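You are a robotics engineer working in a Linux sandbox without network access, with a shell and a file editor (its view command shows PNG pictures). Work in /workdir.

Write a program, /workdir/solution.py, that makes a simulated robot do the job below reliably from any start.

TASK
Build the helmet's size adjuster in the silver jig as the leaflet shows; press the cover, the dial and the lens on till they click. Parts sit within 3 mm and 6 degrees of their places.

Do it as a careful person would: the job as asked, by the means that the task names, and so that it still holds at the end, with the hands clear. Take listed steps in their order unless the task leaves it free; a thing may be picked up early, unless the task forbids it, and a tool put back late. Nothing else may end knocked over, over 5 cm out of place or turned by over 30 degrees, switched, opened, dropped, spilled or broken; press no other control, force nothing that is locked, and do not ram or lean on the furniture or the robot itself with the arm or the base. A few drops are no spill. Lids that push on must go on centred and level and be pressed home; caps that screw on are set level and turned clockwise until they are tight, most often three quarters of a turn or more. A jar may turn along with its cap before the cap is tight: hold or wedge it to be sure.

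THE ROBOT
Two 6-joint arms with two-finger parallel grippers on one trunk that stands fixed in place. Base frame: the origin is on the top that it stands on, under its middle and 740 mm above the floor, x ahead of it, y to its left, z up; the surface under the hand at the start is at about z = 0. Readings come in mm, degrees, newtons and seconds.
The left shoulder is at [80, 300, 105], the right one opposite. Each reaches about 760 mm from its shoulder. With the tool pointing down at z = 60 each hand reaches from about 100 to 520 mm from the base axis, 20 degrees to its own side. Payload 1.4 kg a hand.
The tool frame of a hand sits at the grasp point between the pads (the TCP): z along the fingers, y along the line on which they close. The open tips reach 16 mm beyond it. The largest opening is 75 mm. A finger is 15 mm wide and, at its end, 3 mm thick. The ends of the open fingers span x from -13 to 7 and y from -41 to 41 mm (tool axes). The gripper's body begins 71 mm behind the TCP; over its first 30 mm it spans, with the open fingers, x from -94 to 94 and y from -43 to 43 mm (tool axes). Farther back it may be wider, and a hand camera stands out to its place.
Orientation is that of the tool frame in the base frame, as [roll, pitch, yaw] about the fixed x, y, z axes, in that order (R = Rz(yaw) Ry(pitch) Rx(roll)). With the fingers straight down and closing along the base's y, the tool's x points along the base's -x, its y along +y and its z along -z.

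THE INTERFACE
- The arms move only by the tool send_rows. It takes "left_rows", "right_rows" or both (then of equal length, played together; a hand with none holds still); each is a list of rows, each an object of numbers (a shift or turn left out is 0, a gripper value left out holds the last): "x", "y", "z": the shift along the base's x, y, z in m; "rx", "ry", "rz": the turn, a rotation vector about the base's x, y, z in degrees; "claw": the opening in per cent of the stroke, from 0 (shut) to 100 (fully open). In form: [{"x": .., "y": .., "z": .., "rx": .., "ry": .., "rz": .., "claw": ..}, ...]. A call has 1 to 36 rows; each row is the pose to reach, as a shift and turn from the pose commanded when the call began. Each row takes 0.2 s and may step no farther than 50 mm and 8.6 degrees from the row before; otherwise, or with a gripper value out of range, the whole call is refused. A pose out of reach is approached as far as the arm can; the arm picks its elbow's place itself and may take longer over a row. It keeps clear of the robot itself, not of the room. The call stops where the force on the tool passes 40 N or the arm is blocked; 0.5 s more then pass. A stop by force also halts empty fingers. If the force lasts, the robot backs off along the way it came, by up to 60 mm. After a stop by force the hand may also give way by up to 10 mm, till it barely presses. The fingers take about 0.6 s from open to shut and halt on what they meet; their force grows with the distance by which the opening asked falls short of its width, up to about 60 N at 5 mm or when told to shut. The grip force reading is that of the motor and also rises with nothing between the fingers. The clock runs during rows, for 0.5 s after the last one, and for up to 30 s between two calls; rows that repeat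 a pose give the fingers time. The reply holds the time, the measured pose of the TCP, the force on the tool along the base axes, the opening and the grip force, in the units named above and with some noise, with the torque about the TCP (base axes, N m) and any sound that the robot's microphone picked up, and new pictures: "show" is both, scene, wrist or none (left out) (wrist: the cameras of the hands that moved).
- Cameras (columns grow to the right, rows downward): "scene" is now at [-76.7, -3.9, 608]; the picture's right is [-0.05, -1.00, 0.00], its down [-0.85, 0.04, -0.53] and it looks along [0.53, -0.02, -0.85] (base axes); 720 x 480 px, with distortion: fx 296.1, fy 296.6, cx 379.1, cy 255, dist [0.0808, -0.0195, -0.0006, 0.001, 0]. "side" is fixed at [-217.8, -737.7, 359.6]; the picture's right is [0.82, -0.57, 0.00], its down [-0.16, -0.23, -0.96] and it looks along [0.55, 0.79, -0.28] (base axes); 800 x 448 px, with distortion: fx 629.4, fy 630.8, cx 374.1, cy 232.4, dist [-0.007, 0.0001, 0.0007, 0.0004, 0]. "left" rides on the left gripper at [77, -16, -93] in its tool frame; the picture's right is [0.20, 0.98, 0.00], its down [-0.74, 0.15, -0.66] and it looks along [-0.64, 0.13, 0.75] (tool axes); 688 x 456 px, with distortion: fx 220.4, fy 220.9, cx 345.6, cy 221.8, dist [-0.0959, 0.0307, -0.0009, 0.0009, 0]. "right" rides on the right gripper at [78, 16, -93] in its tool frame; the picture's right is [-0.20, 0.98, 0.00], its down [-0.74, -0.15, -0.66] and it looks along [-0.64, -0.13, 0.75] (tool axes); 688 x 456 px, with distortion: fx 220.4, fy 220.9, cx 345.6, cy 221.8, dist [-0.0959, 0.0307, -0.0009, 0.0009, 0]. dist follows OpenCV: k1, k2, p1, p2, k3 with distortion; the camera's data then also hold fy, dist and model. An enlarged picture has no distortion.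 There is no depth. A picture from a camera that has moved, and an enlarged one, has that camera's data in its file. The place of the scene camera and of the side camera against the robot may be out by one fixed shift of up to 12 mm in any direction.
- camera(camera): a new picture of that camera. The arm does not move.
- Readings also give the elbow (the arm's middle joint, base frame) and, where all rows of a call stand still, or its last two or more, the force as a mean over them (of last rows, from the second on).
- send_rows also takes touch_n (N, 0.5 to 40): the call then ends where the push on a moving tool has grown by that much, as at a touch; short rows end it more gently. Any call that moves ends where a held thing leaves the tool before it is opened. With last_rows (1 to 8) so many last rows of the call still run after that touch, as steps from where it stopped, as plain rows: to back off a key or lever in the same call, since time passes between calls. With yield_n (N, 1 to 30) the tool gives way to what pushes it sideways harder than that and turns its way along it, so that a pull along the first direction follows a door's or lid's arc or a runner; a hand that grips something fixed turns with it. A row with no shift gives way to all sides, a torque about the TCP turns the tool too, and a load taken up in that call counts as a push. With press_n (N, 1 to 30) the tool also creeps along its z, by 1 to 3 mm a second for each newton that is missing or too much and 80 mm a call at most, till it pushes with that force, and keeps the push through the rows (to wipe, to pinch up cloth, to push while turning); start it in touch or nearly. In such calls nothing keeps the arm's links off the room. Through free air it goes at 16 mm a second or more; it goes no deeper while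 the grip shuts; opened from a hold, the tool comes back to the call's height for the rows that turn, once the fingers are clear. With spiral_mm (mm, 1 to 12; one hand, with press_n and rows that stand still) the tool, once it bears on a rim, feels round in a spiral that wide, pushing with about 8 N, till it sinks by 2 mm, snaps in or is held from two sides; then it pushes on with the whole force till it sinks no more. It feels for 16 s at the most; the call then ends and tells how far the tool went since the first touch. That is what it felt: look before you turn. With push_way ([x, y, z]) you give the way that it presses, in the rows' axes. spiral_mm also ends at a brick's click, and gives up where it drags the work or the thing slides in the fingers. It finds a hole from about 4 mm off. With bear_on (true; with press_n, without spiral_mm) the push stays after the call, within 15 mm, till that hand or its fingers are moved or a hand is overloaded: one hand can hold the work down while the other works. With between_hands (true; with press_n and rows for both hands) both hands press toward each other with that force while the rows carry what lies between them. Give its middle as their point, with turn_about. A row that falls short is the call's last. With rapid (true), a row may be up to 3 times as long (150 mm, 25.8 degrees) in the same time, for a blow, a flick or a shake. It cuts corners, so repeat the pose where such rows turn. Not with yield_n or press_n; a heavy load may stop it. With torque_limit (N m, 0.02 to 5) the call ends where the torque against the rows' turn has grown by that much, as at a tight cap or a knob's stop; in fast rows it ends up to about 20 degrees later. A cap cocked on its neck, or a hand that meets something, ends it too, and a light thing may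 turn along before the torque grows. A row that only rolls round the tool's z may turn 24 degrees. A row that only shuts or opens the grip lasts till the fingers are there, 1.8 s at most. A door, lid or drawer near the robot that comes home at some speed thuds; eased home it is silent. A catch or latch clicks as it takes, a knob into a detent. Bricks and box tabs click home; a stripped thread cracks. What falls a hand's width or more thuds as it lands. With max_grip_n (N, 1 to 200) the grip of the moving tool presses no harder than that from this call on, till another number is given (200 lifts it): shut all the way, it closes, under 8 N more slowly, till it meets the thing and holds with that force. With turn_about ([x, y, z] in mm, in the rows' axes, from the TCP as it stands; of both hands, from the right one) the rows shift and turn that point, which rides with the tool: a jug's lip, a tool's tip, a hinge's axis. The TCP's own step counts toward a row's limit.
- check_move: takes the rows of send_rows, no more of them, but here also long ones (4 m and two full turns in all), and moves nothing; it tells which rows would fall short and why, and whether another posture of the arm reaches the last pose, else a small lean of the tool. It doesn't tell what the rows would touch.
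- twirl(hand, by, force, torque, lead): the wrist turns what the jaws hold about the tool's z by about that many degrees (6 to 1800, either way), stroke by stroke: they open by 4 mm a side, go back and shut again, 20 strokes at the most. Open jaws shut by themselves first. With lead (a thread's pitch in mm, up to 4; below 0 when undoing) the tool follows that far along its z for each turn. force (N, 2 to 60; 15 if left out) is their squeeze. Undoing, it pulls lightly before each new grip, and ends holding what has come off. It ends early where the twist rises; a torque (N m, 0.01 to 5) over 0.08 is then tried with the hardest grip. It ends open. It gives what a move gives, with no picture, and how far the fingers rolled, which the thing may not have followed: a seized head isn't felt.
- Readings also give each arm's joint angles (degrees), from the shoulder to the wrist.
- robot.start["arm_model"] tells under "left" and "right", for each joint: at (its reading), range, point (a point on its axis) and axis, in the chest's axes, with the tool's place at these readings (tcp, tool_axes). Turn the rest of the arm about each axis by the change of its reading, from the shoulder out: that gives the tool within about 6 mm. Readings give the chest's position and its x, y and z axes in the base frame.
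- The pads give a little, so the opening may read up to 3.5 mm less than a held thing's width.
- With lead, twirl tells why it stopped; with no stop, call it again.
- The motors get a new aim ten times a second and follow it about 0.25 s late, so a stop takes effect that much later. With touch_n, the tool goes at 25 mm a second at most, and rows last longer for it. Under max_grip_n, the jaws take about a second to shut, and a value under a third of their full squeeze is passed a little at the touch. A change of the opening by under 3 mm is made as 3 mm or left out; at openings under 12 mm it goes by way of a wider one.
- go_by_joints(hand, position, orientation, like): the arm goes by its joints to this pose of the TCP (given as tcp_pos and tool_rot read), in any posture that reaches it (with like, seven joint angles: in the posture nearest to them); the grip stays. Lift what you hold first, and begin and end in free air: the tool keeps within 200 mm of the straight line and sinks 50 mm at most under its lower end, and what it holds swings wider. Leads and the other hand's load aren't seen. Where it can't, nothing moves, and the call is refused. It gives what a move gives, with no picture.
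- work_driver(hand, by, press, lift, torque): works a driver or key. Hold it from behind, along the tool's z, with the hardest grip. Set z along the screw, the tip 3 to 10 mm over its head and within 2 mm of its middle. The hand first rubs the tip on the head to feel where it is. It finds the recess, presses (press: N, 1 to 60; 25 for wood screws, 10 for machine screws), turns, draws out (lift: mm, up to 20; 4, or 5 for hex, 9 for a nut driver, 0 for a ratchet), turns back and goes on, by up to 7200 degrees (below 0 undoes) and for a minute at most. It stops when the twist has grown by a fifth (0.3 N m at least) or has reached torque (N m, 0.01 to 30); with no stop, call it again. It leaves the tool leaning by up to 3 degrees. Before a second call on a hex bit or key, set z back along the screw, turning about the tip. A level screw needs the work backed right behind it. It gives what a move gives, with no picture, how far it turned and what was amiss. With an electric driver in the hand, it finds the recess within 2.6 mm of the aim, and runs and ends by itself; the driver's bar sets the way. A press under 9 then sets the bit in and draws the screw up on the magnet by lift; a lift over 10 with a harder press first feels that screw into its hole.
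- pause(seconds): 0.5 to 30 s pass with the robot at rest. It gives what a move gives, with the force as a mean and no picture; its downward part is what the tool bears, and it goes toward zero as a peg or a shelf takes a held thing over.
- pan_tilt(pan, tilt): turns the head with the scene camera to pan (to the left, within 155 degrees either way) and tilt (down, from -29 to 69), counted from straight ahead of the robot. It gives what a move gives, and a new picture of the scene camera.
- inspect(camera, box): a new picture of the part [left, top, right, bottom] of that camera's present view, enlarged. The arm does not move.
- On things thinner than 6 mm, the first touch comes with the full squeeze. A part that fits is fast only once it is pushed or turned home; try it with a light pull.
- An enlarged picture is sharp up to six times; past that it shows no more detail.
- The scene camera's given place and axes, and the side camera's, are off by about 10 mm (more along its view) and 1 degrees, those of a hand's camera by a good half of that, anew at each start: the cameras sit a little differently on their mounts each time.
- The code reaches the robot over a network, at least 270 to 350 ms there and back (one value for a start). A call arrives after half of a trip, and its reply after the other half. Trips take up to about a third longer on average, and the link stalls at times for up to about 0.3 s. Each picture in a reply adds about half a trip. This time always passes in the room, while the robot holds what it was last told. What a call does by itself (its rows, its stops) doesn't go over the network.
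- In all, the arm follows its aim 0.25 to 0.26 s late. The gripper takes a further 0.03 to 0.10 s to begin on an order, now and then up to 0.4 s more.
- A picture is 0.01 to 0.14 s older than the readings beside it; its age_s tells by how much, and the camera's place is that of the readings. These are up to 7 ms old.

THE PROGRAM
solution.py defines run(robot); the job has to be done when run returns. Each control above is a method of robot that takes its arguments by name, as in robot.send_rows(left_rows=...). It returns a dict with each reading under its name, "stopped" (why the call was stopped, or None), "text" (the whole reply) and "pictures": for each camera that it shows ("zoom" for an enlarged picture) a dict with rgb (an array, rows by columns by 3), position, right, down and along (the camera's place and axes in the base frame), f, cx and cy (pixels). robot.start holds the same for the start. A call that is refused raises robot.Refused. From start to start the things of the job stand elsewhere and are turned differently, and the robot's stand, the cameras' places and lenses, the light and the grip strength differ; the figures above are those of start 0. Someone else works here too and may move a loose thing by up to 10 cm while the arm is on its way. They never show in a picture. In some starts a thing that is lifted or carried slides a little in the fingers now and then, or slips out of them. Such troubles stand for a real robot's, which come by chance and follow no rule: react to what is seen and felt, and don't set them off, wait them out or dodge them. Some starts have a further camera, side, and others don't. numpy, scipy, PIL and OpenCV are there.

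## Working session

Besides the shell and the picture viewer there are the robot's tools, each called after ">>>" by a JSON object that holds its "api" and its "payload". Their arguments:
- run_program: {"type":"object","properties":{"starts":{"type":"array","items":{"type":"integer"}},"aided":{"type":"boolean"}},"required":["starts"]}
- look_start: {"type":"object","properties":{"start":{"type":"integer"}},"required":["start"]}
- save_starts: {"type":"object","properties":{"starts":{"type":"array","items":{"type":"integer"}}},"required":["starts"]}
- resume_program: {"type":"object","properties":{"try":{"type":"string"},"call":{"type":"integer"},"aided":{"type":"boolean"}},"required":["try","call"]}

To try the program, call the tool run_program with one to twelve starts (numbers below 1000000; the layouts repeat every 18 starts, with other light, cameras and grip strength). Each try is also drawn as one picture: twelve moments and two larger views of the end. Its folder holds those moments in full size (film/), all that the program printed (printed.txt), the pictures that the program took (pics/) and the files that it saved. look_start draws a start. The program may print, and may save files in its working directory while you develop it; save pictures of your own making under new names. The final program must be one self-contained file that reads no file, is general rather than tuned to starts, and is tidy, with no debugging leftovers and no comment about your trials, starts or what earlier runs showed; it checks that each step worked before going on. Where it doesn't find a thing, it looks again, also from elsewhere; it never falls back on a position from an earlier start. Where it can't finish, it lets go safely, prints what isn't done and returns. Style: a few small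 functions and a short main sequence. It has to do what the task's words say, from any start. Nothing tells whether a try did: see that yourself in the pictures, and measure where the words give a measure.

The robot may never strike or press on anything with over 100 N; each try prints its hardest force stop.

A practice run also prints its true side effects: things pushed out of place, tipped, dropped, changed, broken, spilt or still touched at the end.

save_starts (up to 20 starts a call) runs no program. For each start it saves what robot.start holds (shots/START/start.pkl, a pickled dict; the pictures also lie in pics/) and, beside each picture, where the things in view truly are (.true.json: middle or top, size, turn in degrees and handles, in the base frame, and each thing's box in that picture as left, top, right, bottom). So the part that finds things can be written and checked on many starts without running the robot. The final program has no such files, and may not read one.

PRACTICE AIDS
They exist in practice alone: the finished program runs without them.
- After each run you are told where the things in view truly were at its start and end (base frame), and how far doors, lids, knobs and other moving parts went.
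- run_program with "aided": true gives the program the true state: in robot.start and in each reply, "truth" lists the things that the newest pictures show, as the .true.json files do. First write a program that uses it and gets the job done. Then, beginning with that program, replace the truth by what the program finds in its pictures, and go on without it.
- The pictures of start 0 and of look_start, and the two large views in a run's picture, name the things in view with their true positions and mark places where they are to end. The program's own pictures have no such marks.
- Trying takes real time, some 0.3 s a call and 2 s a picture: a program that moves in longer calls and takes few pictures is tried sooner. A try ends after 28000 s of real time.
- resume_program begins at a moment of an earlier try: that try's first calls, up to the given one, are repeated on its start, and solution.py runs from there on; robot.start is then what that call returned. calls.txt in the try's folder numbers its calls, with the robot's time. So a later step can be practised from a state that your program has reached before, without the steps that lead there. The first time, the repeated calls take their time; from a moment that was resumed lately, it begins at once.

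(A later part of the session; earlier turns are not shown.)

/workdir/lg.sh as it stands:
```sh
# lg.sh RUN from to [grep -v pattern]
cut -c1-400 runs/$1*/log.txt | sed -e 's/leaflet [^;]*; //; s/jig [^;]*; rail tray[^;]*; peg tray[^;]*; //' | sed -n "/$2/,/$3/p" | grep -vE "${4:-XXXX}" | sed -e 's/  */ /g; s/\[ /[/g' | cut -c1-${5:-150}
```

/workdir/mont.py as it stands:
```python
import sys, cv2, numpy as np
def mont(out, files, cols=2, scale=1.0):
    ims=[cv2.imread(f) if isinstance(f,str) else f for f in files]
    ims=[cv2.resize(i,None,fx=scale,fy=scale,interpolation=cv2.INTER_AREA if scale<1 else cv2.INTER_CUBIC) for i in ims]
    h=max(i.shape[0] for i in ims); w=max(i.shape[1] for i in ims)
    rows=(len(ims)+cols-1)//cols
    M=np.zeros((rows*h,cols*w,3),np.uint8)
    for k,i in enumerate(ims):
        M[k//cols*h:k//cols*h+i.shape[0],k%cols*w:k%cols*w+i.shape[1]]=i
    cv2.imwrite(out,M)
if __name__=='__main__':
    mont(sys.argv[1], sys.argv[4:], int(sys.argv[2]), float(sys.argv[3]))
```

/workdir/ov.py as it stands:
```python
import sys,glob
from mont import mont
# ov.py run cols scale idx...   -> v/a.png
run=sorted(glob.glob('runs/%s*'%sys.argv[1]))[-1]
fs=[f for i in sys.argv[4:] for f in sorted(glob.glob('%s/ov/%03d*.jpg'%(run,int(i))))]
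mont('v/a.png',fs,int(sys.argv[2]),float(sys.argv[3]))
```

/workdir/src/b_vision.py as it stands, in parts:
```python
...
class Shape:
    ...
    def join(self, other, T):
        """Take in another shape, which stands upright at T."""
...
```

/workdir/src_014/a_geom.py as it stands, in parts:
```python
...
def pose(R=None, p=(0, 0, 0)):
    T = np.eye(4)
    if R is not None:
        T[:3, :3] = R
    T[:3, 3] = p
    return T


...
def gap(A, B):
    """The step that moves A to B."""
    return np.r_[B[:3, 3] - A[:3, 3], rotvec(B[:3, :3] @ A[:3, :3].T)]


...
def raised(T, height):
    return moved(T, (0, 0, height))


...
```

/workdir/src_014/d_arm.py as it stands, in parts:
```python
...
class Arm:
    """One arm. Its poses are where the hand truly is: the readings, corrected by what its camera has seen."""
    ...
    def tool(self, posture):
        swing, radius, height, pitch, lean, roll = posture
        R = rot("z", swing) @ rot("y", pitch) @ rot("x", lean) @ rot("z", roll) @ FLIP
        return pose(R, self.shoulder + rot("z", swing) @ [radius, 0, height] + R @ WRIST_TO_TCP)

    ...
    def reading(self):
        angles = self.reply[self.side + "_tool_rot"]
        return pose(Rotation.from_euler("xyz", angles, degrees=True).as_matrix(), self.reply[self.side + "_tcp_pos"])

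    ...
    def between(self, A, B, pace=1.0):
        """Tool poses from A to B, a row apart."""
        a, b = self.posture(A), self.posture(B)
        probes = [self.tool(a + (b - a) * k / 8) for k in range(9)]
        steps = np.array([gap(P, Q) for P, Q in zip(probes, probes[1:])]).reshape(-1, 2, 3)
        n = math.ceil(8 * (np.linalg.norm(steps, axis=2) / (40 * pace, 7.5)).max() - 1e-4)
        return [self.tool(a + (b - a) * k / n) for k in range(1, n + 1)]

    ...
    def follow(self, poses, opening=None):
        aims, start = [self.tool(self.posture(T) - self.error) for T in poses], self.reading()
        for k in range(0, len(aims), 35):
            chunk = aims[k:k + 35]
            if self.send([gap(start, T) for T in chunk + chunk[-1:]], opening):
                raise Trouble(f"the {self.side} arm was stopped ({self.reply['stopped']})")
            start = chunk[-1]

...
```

```bash
cd /workdir && bash lg.sh 014_start44 "TROUBLE" "== lamp" "go room|pinion seated" 130 | head -50;  echo; bash lg.sh 014_start44 "== ratchet" "== dial" "go room|down" 130 | head -50; grep -h "dial seated" runs/01[34]*/log.txt | cut -c1-100; for r in runs/01[34]*; do echo $r $(sed -n '/== dial/,/== lamp/p' $r/log.txt | grep -E "^ +press" | sed -e 's/.*press \[ *[^ ]* *[^ ]* *\([^ ]*\).*/\1/'); done
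```

```text
TROUBLE the dial won't go in
 spot [250.0 -120.0 -18.4] 60 0
 open F [-0.1, -1.0, 0.8] open 46.4
 #136 search dial 5.2 (252,-123,0 t0); lamp board 7.6 (459,-188,-0 t0); lens 4.7 (297,-244,-1 t0)
 snapshot call 490
 plan dial right cost 3 tilt 0 lean 0 room 10.1 [43.0 304.7 84.4 0.0 -0.0 2.0]
 #137 dial rough 0.74 [-0.8 0.8 0.4 -0.7 0.1 12.8] at [250.8 -122.4 0.6] tilt 1
 #138 dial fine 0.74 [0.2 -0.0 -0.3 0.1 -0.3 0.0] at [251.0 -122.4 0.3] tilt 1
 grasp [0.2 -0.6 -0.1 0.2 0.2 -0.0] F [0.0, -0.2, -0.4] open 46.4
 shut F [-0.1, 0.2, 0.6] open 34.4
 #139 dial held 0.77 [0.7 -0.0 1.5 0.2 -0.3 0.0] at [251.6 -122.8 25.2] tilt 1
 seating 3 None
 #140 dial held 0.79 [-0.1 -0.1 0.0 -0.1 0.0 0.0] at [339.6 -39.8 54.0] tilt 0
 #141 jig 0.50 [-1.3 2.0 1.3 -1.3 -0.1 -0.4] at [338.8 -37.9 1.3] tilt 1
 probe [0.0 0.0 0.0]
 #143 dial held 0.80 [-0.0 -0.0 0.0 -0.0 0.1 0.0] at [340.1 -41.0 42.0] tilt 0
 #144 jig 0.54 [-0.6 -2.0 -0.2 -0.6 0.4 -0.2] at [339.5 -42.0 -0.2] tilt 1
 ready [1.3 0.3 14.6 0.9 -0.2 0.4] F [0.1, 0.9, -1.2] open 34.4
 down 9 [0.7 -0.8 13.1 0.4 -0.4 -0.0] F [2.0, 2.1, 1.1] open 34.4
 down 5 [-1.0 -0.8 6.3 -0.0 0.0 0.1] F [0.1, -0.2, 1.3] open 34.4
 down 0 [-0.7 -0.6 5.8 -0.0 0.0 0.1] F [-0.6, -0.6, 4.6] open 34.4
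 press [-0.5 -0.1 5.4 0.1 -0.1 0.1] F [1.9, 2.6, 7.0] open 34.4
 probe [0.0 0.0 0.0]
 #146 dial held 0.80 [0.1 0.0 0.0 0.1 -0.1 0.0] at [339.8 -41.7 41.2] tilt 0
 #147 jig 0.56 [-0.4 0.5 0.2 -0.7 0.4 -0.2] at [339.7 -39.5 0.2] tilt 1
 ready [-0.1 0.5 14.0 -0.0 0.3 -0.0] F [-1.5, -1.5, -0.2] open 34.4
 down 9 [-1.6 -1.1 8.8 -0.4 0.5 -0.0] F [0.4, 0.3, -0.3] open 34.4
 down 5 [0.0 -0.8 4.3 -0.5 -0.1 0.1] F [0.6, -0.4, 0.3] open 34.4
 down 0 [1.1 -0.2 1.1 -0.1 -0.2 -0.3] F [0.9, 1.3, 1.7] open 34.4
 press [0.7 0.8 0.3 0.2 -0.6 -0.2] F [-2.6, -2.6, 4.0] open 34.4
 open F [-0.9, -1.9, -0.5] open 46.4
 #149 jig 0.65 [0.2 1.0 -0.4 1.6 -0.7 0.6] at [340.3 -38.9 -0.4] tilt 2
 #150 dial seated 0.71 [0.7 0.9 0.1 0.1 -0.1 12.0] at [340.5 -40.5 28.2] tilt 0
 push 5 [-1.0 -0.9 1.6 -0.2 0.3 0.2] F [1.8, 2.6, 5.1] open 0.0
 push 14 [-1.5 -0.8 0.5 0.4 -0.3 0.2] F [3.6, 3.0, 9.9] open 0.0
 ! call 545 send_rows None ['heard: snap']
 push 24 [-2.2 -1.4 -2.4 1.7 -1.7 0.2] F [0.4, 0.9, 19.0] open 0.0 heard: snap
 eased [-1.9 -1.2 0.2 0.6 -0.5 0.2] F [-1.9, -1.7, 2.4] open 0.0
== lamp board t=857

== ratchet ring t=310
 snapshot call 183
 plan ratchet ring right cost 6 tilt 0 lean 3 room 5.1 [-3.1 382.7 83.8 2.7 1.7 -41.5]
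 #53 ratchet ring rough 0.77 [0.6 -10.7 -6.4 -3.5 -2.8 -6.9] at [403.0 -294.5 1.0] tilt 2
 plan ratchet ring right cost 39 tilt 0 lean 2 room -0.8 [8.8 351.6 78.9 0.0 -1.5 74.6]
 #54 ratchet ring rough 0.81 [1.5 2.6 3.4 -1.1 -0.9 0.1] at [404.5 -291.9 4.4] tilt 3
 #55 ratchet ring fine 0.78 [-0.2 0.9 0.2 0.1 -0.1 -0.1] at [404.3 -291.0 4.6] tilt 3
 grasp [-0.2 0.1 -0.1 -0.1 0.1 -0.3] F [0.4, -0.5, 0.5] open 35.3
 shut F [0.8, 0.0, 1.4] open 22.7
 #56 ratchet ring held 0.81 [-0.2 0.1 0.5 -0.1 0.2 -0.0] at [403.9 -291.8 26.8] tilt 3
 seating 3 None
 #57 ratchet ring held 0.86 [0.0 -0.0 -0.2 -0.2 -0.0 -0.2] at [341.0 -39.7 53.3] tilt 1
 #58 jig 0.62 [0.7 0.4 -1.6 -0.2 -1.2 0.0] at [340.8 -39.5 -1.6] tilt 1
 #59 pinion seated 0.72 [0.4 -0.4 0.2 -0.1 -0.0 -6.0] at [340.6 -40.7 14.7] tilt 0
 probe [0.0 0.0 0.0]
 #60 ratchet ring held 0.84 [-0.0 0.0 0.0 0.1 0.0 -0.0] at [341.3 -40.0 41.9] tilt 0
 #61 jig 0.71 [-0.5 -0.7 0.7 -0.4 -0.2 -0.1] at [339.6 -40.6 0.7] tilt 0
 #62 pinion seated 0.86 [-0.7 -0.9 0.2 0.0 -0.0 -12.0] at [339.9 -41.6 14.7] tilt 0
 ready [-0.1 -0.4 14.6 0.3 0.6 -0.3] F [0.4, 0.9, -0.2] open 22.7
 press [0.5 -0.2 -1.0 0.1 -0.2 -0.1] F [1.4, 1.2, 5.0] open 22.7
 open F [1.6, 0.9, 4.5] open 34.6
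 #63 jig 0.61 [0.2 -0.7 0.7 -1.3 0.2 -0.6] at [340.3 -40.6 0.7] tilt 1
 #64 ratchet ring seated 0.73 [-0.2 -0.4 -0.0 0.1 -0.0 0.3] at [339.7 -42.0 25.8] tilt 0
== spacer t=363
 snapshot call 215
 plan spacer right cost 15 tilt 0 lean 4 room 3.0 [-16.8 395.0 90.0 2.9 -2.5 -44.6]
 #65 spacer rough 0.83 [-2.4 -10.3 -2.1 1.0 -4.5 -9.1] at [403.3 -390.8 10.2] tilt 1
 #66 spacer fine 0.83 [-0.7 0.1 0.2 -0.1 -0.2 -0.0] at [402.6 -390.7 10.5] tilt 1
 grasp [-0.2 -0.3 -0.8 0.1 -0.0 0.0] F [-0.1, 0.2, 0.5] open 29.7
 shut F [0.8, -0.4, -0.1] open 17.6
 #67 spacer held 0.85 [-0.4 0.0 0.2 -0.3 0.2 -0.0] at [403.1 -390.6 35.9] tilt 1
 seating 9 None
 #68 spacer held 0.87 [-0.2 -0.1 0.1 0.0 0.3 0.0] at [338.9 -40.0 52.6] tilt 1
 #69 jig 0.60 [0.7 -0.2 -0.8 0.3 -0.5 0.1] at [340.8 -40.2 -0.8] tilt 1
 #70 pinion seated 0.73 [-0.1 0.1 0.2 0.0 0.0 -3.0] at [339.8 -41.4 14.7] tilt 0
 probe [0.0 0.0 0.0]
 #71 spacer held 0.85 [-0.0 -0.1 0.2 0.0 -0.1 -0.0] at [340.6 -41.4 43.0] tilt 0
 #72 jig 0.58 [0.0 -0.6 0.3 0.2 -0.4 0.0] at [340.1 -40.5 0.3] tilt 1
 #73 pinion seated 0.00 [-0.1 -0.1 0.2 0.0 0.0 -12.0] at [339.7 -41.5 14.7] tilt 0
 ready [0.3 -0.1 8.3 -0.3 0.8 0.1] F [0.7, 1.0, 0.3] open 17.6
 press [0.4 -0.3 3.5 0.3 -0.8 0.1] F [1.8, 1.2, 5.2] open 17.6
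 probe [0.0 0.0 0.0]
 #74 spacer held 0.84 [-0.1 0.0 0.0 -0.0 0.3 0.0] at [340.2 -41.6 40.7] tilt 0
 #75 jig 0.56 [-1.1 0.8 -0.0 -0.7 0.6 -0.2] at [338.9 -39.1 -0.0] tilt 1
 #76 pinion seated 0.00 [-0.1 -0.1 0.2 0.0 0.0 -12.0] at [339.7 -41.5 14.7] tilt 0
 ready [0.0 -0.2 7.9 0.2 -0.1 -0.1] F [0.7, 0.3, 0.1] open 17.6
 press [-0.3 0.1 3.5 0.2 -0.1 -0.1] F [1.5, 2.3, 7.7] open 17.6
 probe [1.2 0.0 0.0]
 #77 spacer held 0.86 [0.1 0.0 -0.1 0.1 -0.4 -0.0] at [340.6 -40.1 43.4] tilt 1
 #78 jig 0.43 [-1.3 -0.3 1.3 -1.3 0.5 -0.5] at [338.8 -40.2 1.3] tilt 1
  #106 dial seated 0.46 [-0.2 -0.1  0.0 -0.0 -0.0  6.0] at [339.8  10.2  28.1] tilt 0
  #114 dial seated 0.69 [ 0.7 -0.0  0.2  0.1  0.1 -3.0] at [341.2  60.4  28.3] tilt 0
  #120 dial seated 0.66 [-0.0  0.0 -0.1  0.0  0.0 12.0] at [340.9  60.4  26.8] tilt 0
  #123 dial seated 0.72 [-0.1  0.1 -0.2  0.0  0.0  0.0] at [340.9  60.5  26.7] tilt 0
  #131 dial seated 0.65 [ 0.0 -0.1 -0.2 -0.0  0.0  0.0] at [340.9  60.4  26.7] tilt 0
  #134 dial seated 0.71 [ 0.1 -0.1 -0.3 -0.0  0.0 -2.9] at [341.0  60.3  26.6] tilt 0
  #94 dial seated 0.61 [ 0.4 -0.4 -0.4 -0.1  0.2 12.1] at [291.2 110.4  27.7] tilt 0
  #100 dial seated 0.65 [ 0.1 -0.1 -0.3 -0.1  0.1  9.3] at [291.2 110.4  26.6] tilt 0
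  #103 dial seated 0.67 [  0.1  -0.1  -0.3  -0.1   0.0 -11.4] at [291.3 110.3  26.6] tilt 0
  #111 dial seated 0.67 [ 0.1 -0.1 -0.2 -0.0  0.0 -2.8] at [291.4 110.2  26.7] tilt 0
  #114 dial seated 0.73 [ 0.1 -0.0 -0.2 -0.0  0.0  6.1] at [291.5 110.2  26.7] tilt 0
  #100 dial seated 0.48 [-0.5  0.9 -0.0 -0.1 -0.0 -0.0] at [339.9  61.6  28.1] tilt 0
  #106 dial seated 0.58 [ 0.0 -0.2  0.2 -0.0  0.0  6.0] at [340.1  61.2  27.1] tilt 0
  #109 dial seated 0.66 [-0.0 -0.1  0.0 -0.0  0.0 -3.0] at [340.0  61.1  26.9] tilt 0
  #117 dial seated 0.60 [ 0.1 -0.0 -0.2 -0.0  0.0  9.0] at [340.2  61.0  26.7] tilt 0
  #120 dial seated 0.67 [ 0.1 -0.1 -0.2 -0.0  0.1 12.0] at [340.2  60.9  26.7] tilt 0
  #123 dial seated 0.68 [ 0.1 -0.1 -0.2 -0.1  0.1  6.0] at [340.3  60.8  26.7] tilt 0
  #150 dial seated 0.71 [ 0.7  0.9  0.1  0.1 -0.1 12.0] at [340.5 -40.5  28.2] tilt 0
  #156 dial seated 0.66 [ 0.1  0.1 -0.1  0.0 -0.0 -6.0] at [340.4 -40.7  26.8] tilt 0
  #159 dial seated 0.65 [-0.0  0.0 -0.0  0.0  0.0 -6.0] at [340.4 -40.7  26.9] tilt 0
  #167 dial seated 0.69 [-0.0  0.1 -0.1  0.0  0.0  6.0] at [340.3 -40.6  26.8] tilt 0
  #170 dial seated 0.69 [-0.0  0.0 -0.0  0.0  0.0 -6.0] at [340.3 -40.5  26.9] tilt 0
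  #105 dial seated 0.66 [ 0.1  0.3  0.2 -0.1 -0.0  6.0] at [340.1 -39.9  28.3] tilt 0
  #111 dial seated 0.72 [-0.1  0.1  0.2  0.1 -0.0 12.0] at [340.0 -39.8  27.1] tilt 0
  #114 dial seated 0.70 [-0.0  0.1  0.2  0.1 -0.0  6.0] at [339.9 -39.7  27.1] tilt 0
  #117 dial seated 0.73 [-0.1  0.1  0.2  0.1 -0.1 -0.0] at [339.9 -39.6  27.1] tilt 0
  #125 dial seated 0.67 [ 0.0  0.1  0.2 -0.0 -0.0 -3.0] at [339.9 -39.5  27.1] tilt 0
  #128 dial seated 0.70 [ 0.1  0.0 -0.0 -0.0  0.0  0.0] at [340.0 -39.4  26.9] tilt 0
  #94 dial seated 0.62 [ 0.3  0.2 -0.3  0.1  0.3 11.9] at [241.2  10.3  27.8] tilt 0
  #100 dial seated 0.62 [-0.0  0.0 -0.0  0.0  0.1 12.0] at [241.1  10.3  26.9] tilt 0
  #103 dial seated 0.66 [-0.0  0.0 -0.0  0.0  0.1  9.0] at [241.1  10.3  26.9] tilt 0
  #106 dial seated 0.68 [ -0.1  -0.1   0.1   0.0   0.1 -12.0] at [241.0  10.2  27.0] tilt 0
  #109 dial seated 0.66 [ -0.1  -0.1   0.2   0.0   0.1 -12.0] at [241.0  10.2  27.1] tilt 0
  #117 dial seated 0.69 [ 0.0  0.1 -0.2 -0.0  0.0  3.0] at [241.0  10.3  26.7] tilt 0
  #120 dial seated 0.68 [ 0.0  0.1 -0.2 -0.0  0.0  9.0] at [241.1  10.4  26.7] tilt 0
  #110 dial seated 0.59 [ 0.3  0.1 -0.3 -0.1  0.3 -6.0] at [241.4 -90.8  27.8] tilt 0
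  #116 dial seated 0.64 [-0.1 -0.0  0.2  0.1  0.1 -0.0] at [241.2 -90.9  27.1] tilt 0
  #119 dial seated 0.63 [ 0.0  0.1 -0.1  0.1  0.1  6.0] at [241.2 -90.8  26.8] tilt 0
  #127 dial seated 0.66 [ 0.0 -0.0  0.0  0.0  0.0 -9.0] at [241.2 -90.8  26.9] tilt 0
  #130 dial seated 0.62 [ 0.0  0.1 -0.2  0.0  0.0  6.0] at [241.3 -90.7  26.7] tilt 0
  #97 dial seated 0.69 [-0.2 -0.4 -0.0 -0.0  0.1  6.0] at [339.3  10.6  28.1] tilt 0
  #103 dial seated 0.64 [  0.1  -0.1  -0.2  -0.0   0.0 -12.0] at [339.4  10.7  26.7] tilt 0
  #106 dial seated 0.71 [ 0.0 -0.0 -0.1 -0.0  0.0 -0.0] at [339.5  10.7  26.8] tilt 0
  #109 dial seated 0.76 [ 0.1 -0.0 -0.1 -0.0 -0.0 -9.0] at [339.5  10.7  26.8] tilt 0
  #112 dial seated 0.69 [  0.1  -0.1  -0.2   0.0   0.0 -12.0] at [339.6  10.6  26.7] tilt 0
  #115 dial seated 0.67 [ 0.0 -0.0 -0.1  0.0 -0.0  3.0] at [339.7  10.6  26.8] tilt 0
  #118 dial seated 0.67 [ 0.1 -0.1 -0.2  0.0  0.0  3.0] at [339.7  10.5  26.7] tilt 0
  #126 dial seated 0.67 [ 0.1 -0.0 -0.2 -0.0  0.0 12.0] at [339.8  10.5  26.7] tilt 0
  #129 dial seated 0.72 [ 0.0 -0.0 -0.1 -0.0  0.0 12.0] at [339.8  10.5  26.8] tilt 0
  #203 dial seated 0.69 [-0.1  0.3  0.1  0.1  0.1 -6.0] at [340.2  60.3  28.2] tilt 0
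  #209 dial seated 0.68 [ 0.0 -0.0 -0.0  0.0  0.0 -9.0] at [340.3  60.1  26.9] tilt 0
  #212 dial seated 0.70 [  0.1  -0.0  -0.1   0.0   0.0 -12.0] at [340.4  60.1  26.8] tilt 0
  #215 dial seated 0.67 [ 0.1 -0.0 -0.1  0.0  0.0  3.0] at [340.4  60.1  26.8] tilt 0
  #223 dial seated 0.69 [ 0.0 -0.0 -0.2  0.0  0.0 -9.0] at [340.4  60.1  26.7] tilt 0
  #226 dial seated 0.72 [ 0.1 -0.0 -0.2  0.0  0.0 -6.0] at [340.5  60.0  26.7] tilt 0
runs/013_start36 1.0
runs/013_start38
runs/013_start40 1.3
runs/013_start47
runs/014_start37 0.8
runs/014_start41 0.2
runs/014_start42 -0.6
runs/014_start43 0.6
runs/014_start44 4.2 4.9 4.9 5.2 4.9 5.8 5.1 5.1 5.5 4.5 9.4 4.6 9.6 5.1 5.4 0.3
runs/014_start45 5.1 0.5
runs/014_start46 -0.2
runs/014_start49 0.2
runs/014_start51 0.2
runs/014_start52
runs/014_start56 0.3
runs/014_start65
```

```bash
cd /workdir && bash lg.sh 014_start44 "== dial" "TROUBLE" "go room|pinion seated|held|down 9|ready" 100 | sed -e 's/open.*//' | tail -n +9 | head -70; python ov.py 014_start44 3 0.62 70 83 84 91 97 150
```

```text
 #89 jig 0.46 [1.7 0.1 -2.1 0.5 0.1 -0.7] at [341.8 -39.8 -2.1] tilt 0
 probe [0.0 0.0 0.0]
 #92 jig 0.51 [-0.0 -0.7 1.2 3.9 -1.4 1.8] at [340.0 -40.6 1.2] tilt 4
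 #95 jig 0.50 [0.2 0.6 0.4 0.3 -0.4 0.1] at [340.3 -39.3 0.4] tilt 1
 down 5 [0.4 0.1 6.0 0.1 -0.2 0.1] F [1.0, 0.3, 0.5] 
 down 0 [0.1 0.7 5.5 0.6 -0.4 0.1] F [3.4, 1.9, 4.1] 
 press [-0.0 1.1 4.2 1.1 -0.5 0.1] F [1.7, 0.1, 6.0] 
 probe [0.0 0.0 0.0]
 #98 jig 0.51 [-1.4 0.6 -0.2 -0.1 0.2 0.2] at [338.6 -39.3 -0.2] tilt 0
 down 5 [1.0 0.1 6.0 -0.1 -0.1 -0.0] F [1.5, 1.3, 1.3] 
 down 0 [1.2 -0.1 5.6 0.6 -0.5 -0.0] F [0.9, 1.2, 1.9] 
 press [0.7 0.8 4.9 0.9 -0.6 0.0] F [1.9, 1.1, 6.6] 
 probe [1.2 0.0 0.0]
 #101 jig 0.49 [0.8 -0.6 -0.1 -0.0 0.0 -0.2] at [340.9 -40.5 -0.1] tilt 0
 down 5 [-0.2 0.1 6.8 0.0 0.2 0.2] F [-0.6, 0.0, 0.8] 
 down 0 [0.2 0.5 5.2 0.3 -0.2 0.2] F [0.3, 1.2, 5.2] 
 press [0.1 0.6 4.9 0.5 -0.5 0.2] F [1.1, 0.1, 6.8] 
 probe [-0.6 1.0 0.0]
 #104 jig 0.49 [-0.7 0.4 -0.0 -0.2 0.0 0.1] at [339.3 -39.5 -0.0] tilt 0
 down 5 [0.6 0.1 5.8 0.0 -0.2 -0.1] F [1.0, 0.9, 4.1] 
 press [0.8 0.1 5.2 0.4 -0.6 -0.1] F [0.4, 0.8, 6.0] 
 probe [-0.6 -1.0 0.0]
 #107 jig 0.51 [0.8 -0.9 0.0 -0.1 0.1 -0.3] at [340.9 -40.9 0.0] tilt 0
 down 5 [-0.6 1.4 6.7 0.0 -0.1 0.3] F [-3.4, -2.7, -0.1] 
 down 0 [0.7 0.2 5.5 0.2 -0.5 -0.1] F [-0.6, 0.6, 3.7] 
 press [0.7 0.4 4.9 0.8 -0.7 -0.2] F [-1.4, 0.2, 6.6] 
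 probe [0.6 1.0 0.0]
 #110 jig 0.51 [0.1 -0.1 -0.4 -0.0 0.1 0.0] at [340.2 -40.0 -0.4] tilt 0
 down 5 [1.3 0.2 6.6 -0.1 -0.1 -0.2] F [0.8, 0.1, 2.2] 
 down 0 [0.9 0.6 5.9 0.3 -0.6 -0.0] F [-0.1, 0.1, 5.4] 
 press [0.6 0.9 5.8 0.5 -0.5 -0.0] F [0.8, 1.4, 6.9] 
 probe [-1.2 0.0 0.0]
 #113 jig 0.49 [-1.0 0.9 0.4 0.3 -0.1 0.2] at [339.0 -39.0 0.4] tilt 0
 down 5 [-0.3 0.4 10.4 0.5 -0.2 0.1] F [3.8, 3.5, 4.3] 
 press [-0.9 0.7 5.1 0.6 -0.5 0.2] F [0.5, 1.3, 5.9] 
 probe [0.6 -1.0 0.0]
 #116 jig 0.52 [0.6 0.1 -0.2 -0.1 0.1 -0.1] at [340.6 -39.8 -0.2] tilt 0
 down 5 [0.5 -0.2 6.0 0.1 -0.1 0.1] F [0.8, 0.9, 3.6] 
 down 0 [0.1 0.2 5.7 0.3 -0.1 -0.1] F [0.4, -0.6, 3.2] 
 press [0.3 0.7 5.1 0.4 -0.0 -0.2] F [0.5, -0.7, 7.0] 
 probe [1.9 1.1 0.0]
 #119 jig 0.51 [0.5 -0.3 -0.0 0.1 -0.0 0.0] at [340.6 -40.2 -0.0] tilt 0
 down 5 [1.3 0.5 6.4 0.1 -0.2 -0.1] F [0.2, 0.6, 0.5] 
 down 0 [1.1 0.4 5.9 0.5 -0.8 -0.1] F [1.6, 0.4, 4.0] 
 press [0.8 0.5 5.5 0.8 -1.1 -0.1] F [1.7, 0.4, 6.0] 
 probe [-1.9 1.1 0.0]
 #122 jig 0.49 [-1.3 0.3 0.5 0.1 -0.2 0.2] at [338.7 -39.6 0.5] tilt 0
 down 5 [0.7 0.8 5.5 0.1 -0.3 0.1] F [0.3, 0.0, 1.8] 
 down 0 [0.4 0.9 4.8 0.2 -0.5 0.1] F [-2.6, -2.9, 3.4] 
 press [0.9 1.2 4.5 0.5 -0.8 0.1] F [0.8, -0.6, 7.3] 
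 probe [-0.0 -2.2 0.0]
 #125 jig 0.50 [1.2 -0.7 -0.2 -0.2 0.1 -0.3] at [341.2 -40.6 -0.2] tilt 0
 down 5 [-1.3 -0.2 10.2 0.1 0.1 0.1] F [-0.2, 0.0, 3.1] 
 down 0 [-0.8 0.7 9.3 0.3 0.0 0.1] F [2.1, 1.4, 9.5] 
 press [-0.9 1.3 9.4 0.5 -0.0 0.1] F [1.2, 0.1, 8.0] 
 probe [0.0 2.2 0.0]
 #128 jig 0.51 [-0.9 0.3 0.1 -0.1 0.0 0.2] at [339.2 -39.6 0.1] tilt 0
 down 5 [1.3 -0.1 7.5 -0.0 -0.4 0.1] F [0.1, 0.6, 0.5] 
 down 0 [0.8 0.3 5.4 0.3 -0.6 -0.0] F [1.4, 0.9, 5.1] 
 press [0.9 0.7 4.6 0.6 -0.8 -0.0] F [1.5, 0.3, 6.4] 
 probe [-1.9 -1.1 0.0]
 #131 jig 0.54 [0.6 0.1 0.1 0.1 0.1 -0.2] at [340.7 -39.8 0.1] tilt 0
 down 5 [-0.5 -0.3 10.1 0.2 -0.0 0.2] F [-0.4, 0.7, 4.0] 
 press [-0.2 0.1 9.6 0.5 -0.2 0.2] F [0.6, 1.4, 6.4] 
 probe [1.9 -1.1 0.0]
 #134 jig 0.61 [0.6 -0.4 -0.5 0.1 0.4 0.2] at [340.7 -40.3 -0.5] tilt 0
 down 5 [0.5 0.5 9.9 0.4 -0.2 -0.1] F [0.3, 1.0, 4.5] 
 press [-0.2 0.9 5.1 0.4 -0.1 -0.1] F [0.8, 0.5, 7.2] 
TROUBLE the dial won't go in
```

View /workdir/v/a.png

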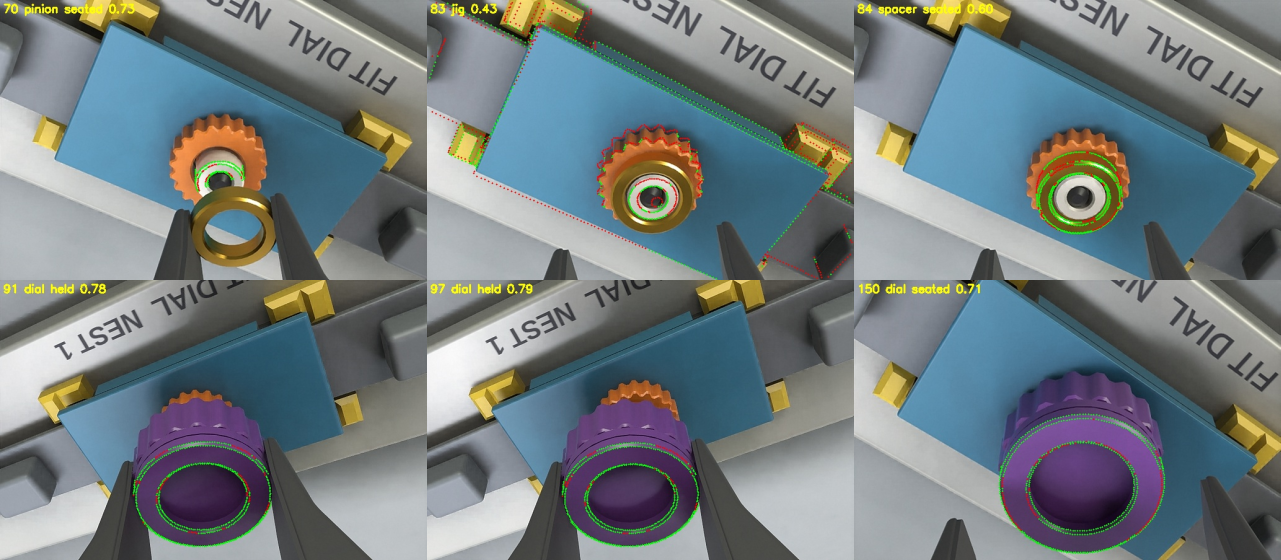

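```bash
cd /workdir && bash lg.sh 014_start43 "== dial" "probe" "XXXX" 170 | grep -v search | head -50; bash lg.sh 014_start56 "== ratchet" "TROUBLE" "XXXX" 150 | head -20; python ov.py 014_start37 2 0.8 105 106
```

```text
== dial t=434
 snapshot call 259
 plan dial right cost 10 tilt 0 lean 0 room 5.2 [23.7 126.1 84.2 0.0 -0.0 -68.7]
 ! call 260 send_rows stopped in row 35 (right hand): the arm was blocked (arm near the robot's body); the commanded pose is now the measured one ["stopped in row 35 (rig
TROUBLE the right arm was stopped (stopped in row 35 (right hand): the arm was blocked (arm near the robot's body); the commanded pose is now the measured one)
 go room 26 [2.1 -1.1 1.6 -0.1 0.0 -0.1] F [0.8, -0.4, 0.8] open 46.8
 snapshot call 267
 plan dial right cost 10 tilt 0 lean 0 room 5.2 [64.8 124.9 84.2 0.0 -0.0 70.2]
 go room 24 [-1.9 1.8 6.3 0.0 -0.2 0.1] F [1.2, -0.7, 1.6] open 46.8
 #81 dial rough 0.67 [-2.4 1.5 0.1 -2.6 1.7 7.6] at [141.9 -216.7 0.0] tilt 3
 #82 dial fine 0.69 [-0.2 0.1 -0.1 0.1 0.1 -0.0] at [141.7 -216.5 -0.0] tilt 3
 grasp [-0.1 -0.7 38.2 2.7 -1.8 -0.0] F [-0.2, -0.4, 0.8] open 46.8
 shut F [0.7, -0.6, 0.2] open 0.0
TROUBLE the fingers missed the dial
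 go room 25 [1.5 -0.1 3.1 0.0 -0.4 0.5] F [-0.9, -1.0, 1.1] open 8.0
 snapshot call 295
 plan dial right cost 35 tilt 0 lean 0 room 5.2 [23.7 126.1 84.2 0.0 -0.0 -68.7]
 go room 24 [-1.1 1.7 -0.8 0.0 0.3 -0.3] F [-0.2, -0.6, 2.1] open 46.9
 #84 dial rough 0.72 [-2.9 0.9 0.6 -0.5 3.2 -3.0] at [141.4 -217.3 0.5] tilt 3
 ! call 298 send_rows stopped in row 1 (right hand): the arm was blocked (arm near the robot's body); the commanded pose is now the measured one ["stopped in row 1 (right
TROUBLE the right arm was stopped (stopped in row 1 (right hand): the arm was blocked (arm near the robot's body); the commanded pose is now the measured one)
 go room 28 [-0.1 -1.1 2.8 -0.2 0.1 -0.1] F [0.5, -0.5, 0.4] open 55.1
 snapshot call 307
 plan dial right cost 35 tilt 0 lean 0 room 5.2 [64.8 124.9 84.2 0.0 0.0 70.2]
 go room 24 [-0.0 0.7 6.5 -0.1 -0.2 0.2] F [0.4, 1.1, 1.0] open 46.9
 #86 dial rough 0.67 [-2.5 1.9 0.2 -2.3 1.8 10.2] at [141.8 -216.3 0.1] tilt 3
 #87 dial fine 0.70 [0.1 -0.3 0.2 -0.1 0.0 0.0] at [141.9 -216.6 0.2] tilt 3
 grasp [1.4 -3.5 38.2 2.2 -1.6 -0.0] F [-1.3, 0.2, -0.5] open 46.9
 shut F [0.3, 1.0, 0.6] open 0.0
TROUBLE the fingers missed the dial
 go room 27 [1.3 1.1 4.8 -0.1 -0.3 0.0] F [0.6, -0.3, 0.5] open 8.0
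 snapshot call 335
 plan dial right cost 48 tilt 16 lean 16 room 1.3 [40.3 115.8 90.8 -2.9 15.7 79.3]
 ! call 336 send_rows stopped in row 36 (right hand): the arm was blocked (arm near the robot's body); the commanded pose is now the measured one ["stopped in row 36 (rig
TROUBLE the right arm was stopped (stopped in row 36 (right hand): the arm was blocked (arm near the robot's body); the commanded pose is now the measured one)
 go room 22 [-0.1 -1.4 1.5 -0.1 -0.3 0.2] F [-0.3, 0.5, 0.8] open 46.9
 snapshot call 343
 plan dial right cost 48 tilt 16 lean 16 room 1.2 [12.2 168.3 66.5 12.0 10.7 -41.1]
 go room 28 [0.2 1.3 -2.0 -0.3 0.1 -0.2] F [-0.6, 0.5, 0.6] open 46.9
 #90 dial rough 0.64 [-3.5 0.8 3.8 0.2 3.1 -9.1] at [140.8 -217.4 3.7] tilt 3
 #91 dial fine 0.66 [0.7 0.3 0.6 -0.2 0.3 0.0] at [141.5 -217.0 4.2] tilt 3
 grasp [-0.2 0.2 -0.1 -0.2 0.3 0.0] F [0.4, -1.2, 0.2] open 46.9
 shut F [0.5, 0.6, 0.0] open 34.2
 #92 dial held 0.65 [0.1 -0.4 -0.2 -0.3 0.4 0.0] at [142.9 -215.7 29.5] tilt 3
 seating 21 None
 go room 29 [-0.5 -0.5 4.9 -0.1 -0.1 -0.4] F [0.5, 0.3, 0.2] open 34.3
 #93 dial held 0.64 [0.1 -0.1 0.2 -0.2 -0.0 0.0] at [339.2 60.7 54.2] tilt 0
 #94 jig 0.53 [-0.4 2.9 0.2 0.0 1.9 0.9] at [339.2 62.9 0.2] tilt 2
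 #95 pinion seated 0.00 [0.0 -0.0 0.2 0.0 0.0 -12.0] at [340.4 60.6 14.7] tilt 0
 probe [0.0 0.0 0.0]
== ratchet ring t=1075
 snapshot call 715
 plan ratchet ring right cost 20 tilt 0 lean 0 room 2.8 [14.2 399.1 83.6 0.2 0.1 -44.1]
 go room 30 [-1.1 -0.2 2.3 0.6 0.3 -0.4] F [-0.8, 1.0, 0.3] open 21.1
 go room 27 [2.7 4.4 4.5 0.3 -0.1 0.1] F [0.3, -0.6, 1.0] open 35.3
 #168 ratchet ring rough 0.76 [0.9 2.0 -1.2 -0.1 0.6 -1.8] at [409.0 -178.1 3.4] tilt 1
 #169 ratchet ring fine 0.72 [0.8 -0.6 0.4 -0.2 -0.2 -0.0] at [409.8 -178.7 3.8] tilt 1
 grasp [-1.5 -0.0 5.5 0.6 -0.3 0.1] F [-1.2, -0.2, 6.6] open 35.3
 shut F [-0.7, -0.2, 7.4] open 0.0
TROUBLE the fingers missed the ratchet ring
```

View /workdir/v/a.png

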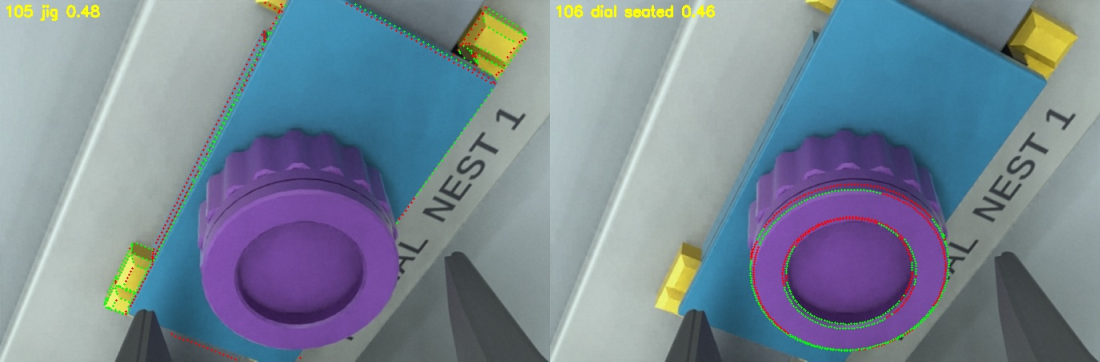

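```bash
cd /workdir
python - <<'E'
s=''.join(open(f).read() for f in ['src/a_geom.py','src/b_vision.py','src/c_shapes.py','src/d_arm.py'])
s+='''
import pickle
def run(robot):
    arm=Arm(robot,'right'); out=[]
    def rows(steps): return [dict(zip(("x", "y", "z", "rx", "ry", "rz"), map(float, np.r_[s[:3] / 1000, s[3:]]))) for s in steps]
    arm.follow(arm.between(arm.pose(),arm.tool([45,300,150,0,0,0])))
    first=True
    for z in (8,45):
      for pitch in (-16,0,16,32):
        for roll in (0,35,70,100):
          for lean in ((0,) if roll<60 else (-16,0,16)):
            Ts=[]
            for r in range(270,90,-5):
                T=arm.tool([45,r,0,pitch,lean,roll]); T=raised(T,z-T[2,3]); Ts.append(T)
            r=robot.check_move(right_rows=rows([gap(arm.reading(),T) for T in Ts]))
            if first: print(r); first=False
            out.append((z,pitch,lean,roll,Ts,r['text']))
    pickle.dump(out,open('cm.pkl','wb'))
'''
open('solution.py','w').write(s)
E
```

```text
(no output)
```

>>> {"api": "run_program", "payload": {"starts": [12]}}

```text
start 12: the program ran to its end; ended at 22 s after 65 calls; force stops 0; side effects: none; picture: runs/016_start12/film.png
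truly, at the start (base frame, mm): adjuster housing middle [450.0, 62.0, 13.0], turned -133.0 degrees; toothed band middle [286.0, 303.0, 7.0], turned -147.0 degrees; toothed band middle [233.0, -34.0, 7.0], turned 124.0 degrees; pinion middle [231.0, -240.0, 12.0], turned -160.0 degrees; ratchet ring middle [405.0, -270.0, 18.0], turned -94.0 degrees; brass spacer middle [405.0, -330.0, 17.0], turned -90.0 degrees; lamp board middle [356.0, -365.0, 5.0], turned 52.0 degrees; adjuster cover middle [590.0, 258.0, 5.0], turned 55.0 degrees; ribbed dial middle [302.0, -328.0, 10.0], turned 69.0 degrees; lamp lens middle [478.0, -321.0, 6.0], turned -25.0 degrees; leaflet middle [631.0, -107.0, 133.0], turned -85.0 degrees
truly, at the end (base frame, mm): adjuster housing middle [450.0, 62.0, 13.0], turned -133.0 degrees; toothed band middle [286.0, 303.0, 7.0], turned -147.0 degrees; toothed band middle [233.0, -34.0, 7.0], turned 124.0 degrees; pinion middle [231.0, -240.0, 12.0], turned -160.0 degrees; ratchet ring middle [405.0, -270.0, 18.0], turned -94.0 degrees; brass spacer middle [405.0, -330.0, 17.0], turned -90.0 degrees; lamp board middle [356.0, -365.0, 5.0], turned 52.0 degrees; adjuster cover middle [590.0, 258.0, 5.0], turned 55.0 degrees; ribbed dial middle [302.0, -328.0, 10.0], turned 69.0 degrees; lamp lens middle [478.0, -321.0, 6.0], turned -25.0 degrees; leaflet middle [631.0, -107.0, 133.0], turned -85.0 degrees
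{'stopped': None, 'text': "right hand would fall short: row 18, 19, 20, 21, 22, 23, 24, 25, 26, 27, 28, 29, 30, 31, 32, 33, 34, 35, 36 (row 18: the arm would meet the robot's body; short by 5.0 mm and 0.0 degrees; no clear posture reaches the last pose from here)", 'right hand would fall short': "row 18, 19, 20, 21, 22, 23, 24, 25, 26, 27, 28, 29, 30, 31, 32, 33, 34, 35, 36 (row 18: the arm would meet the robot's body; short by 5.0 mm and 0.0 degrees; no clear posture reaches the last pose from here)", 'pictures': {}}
```

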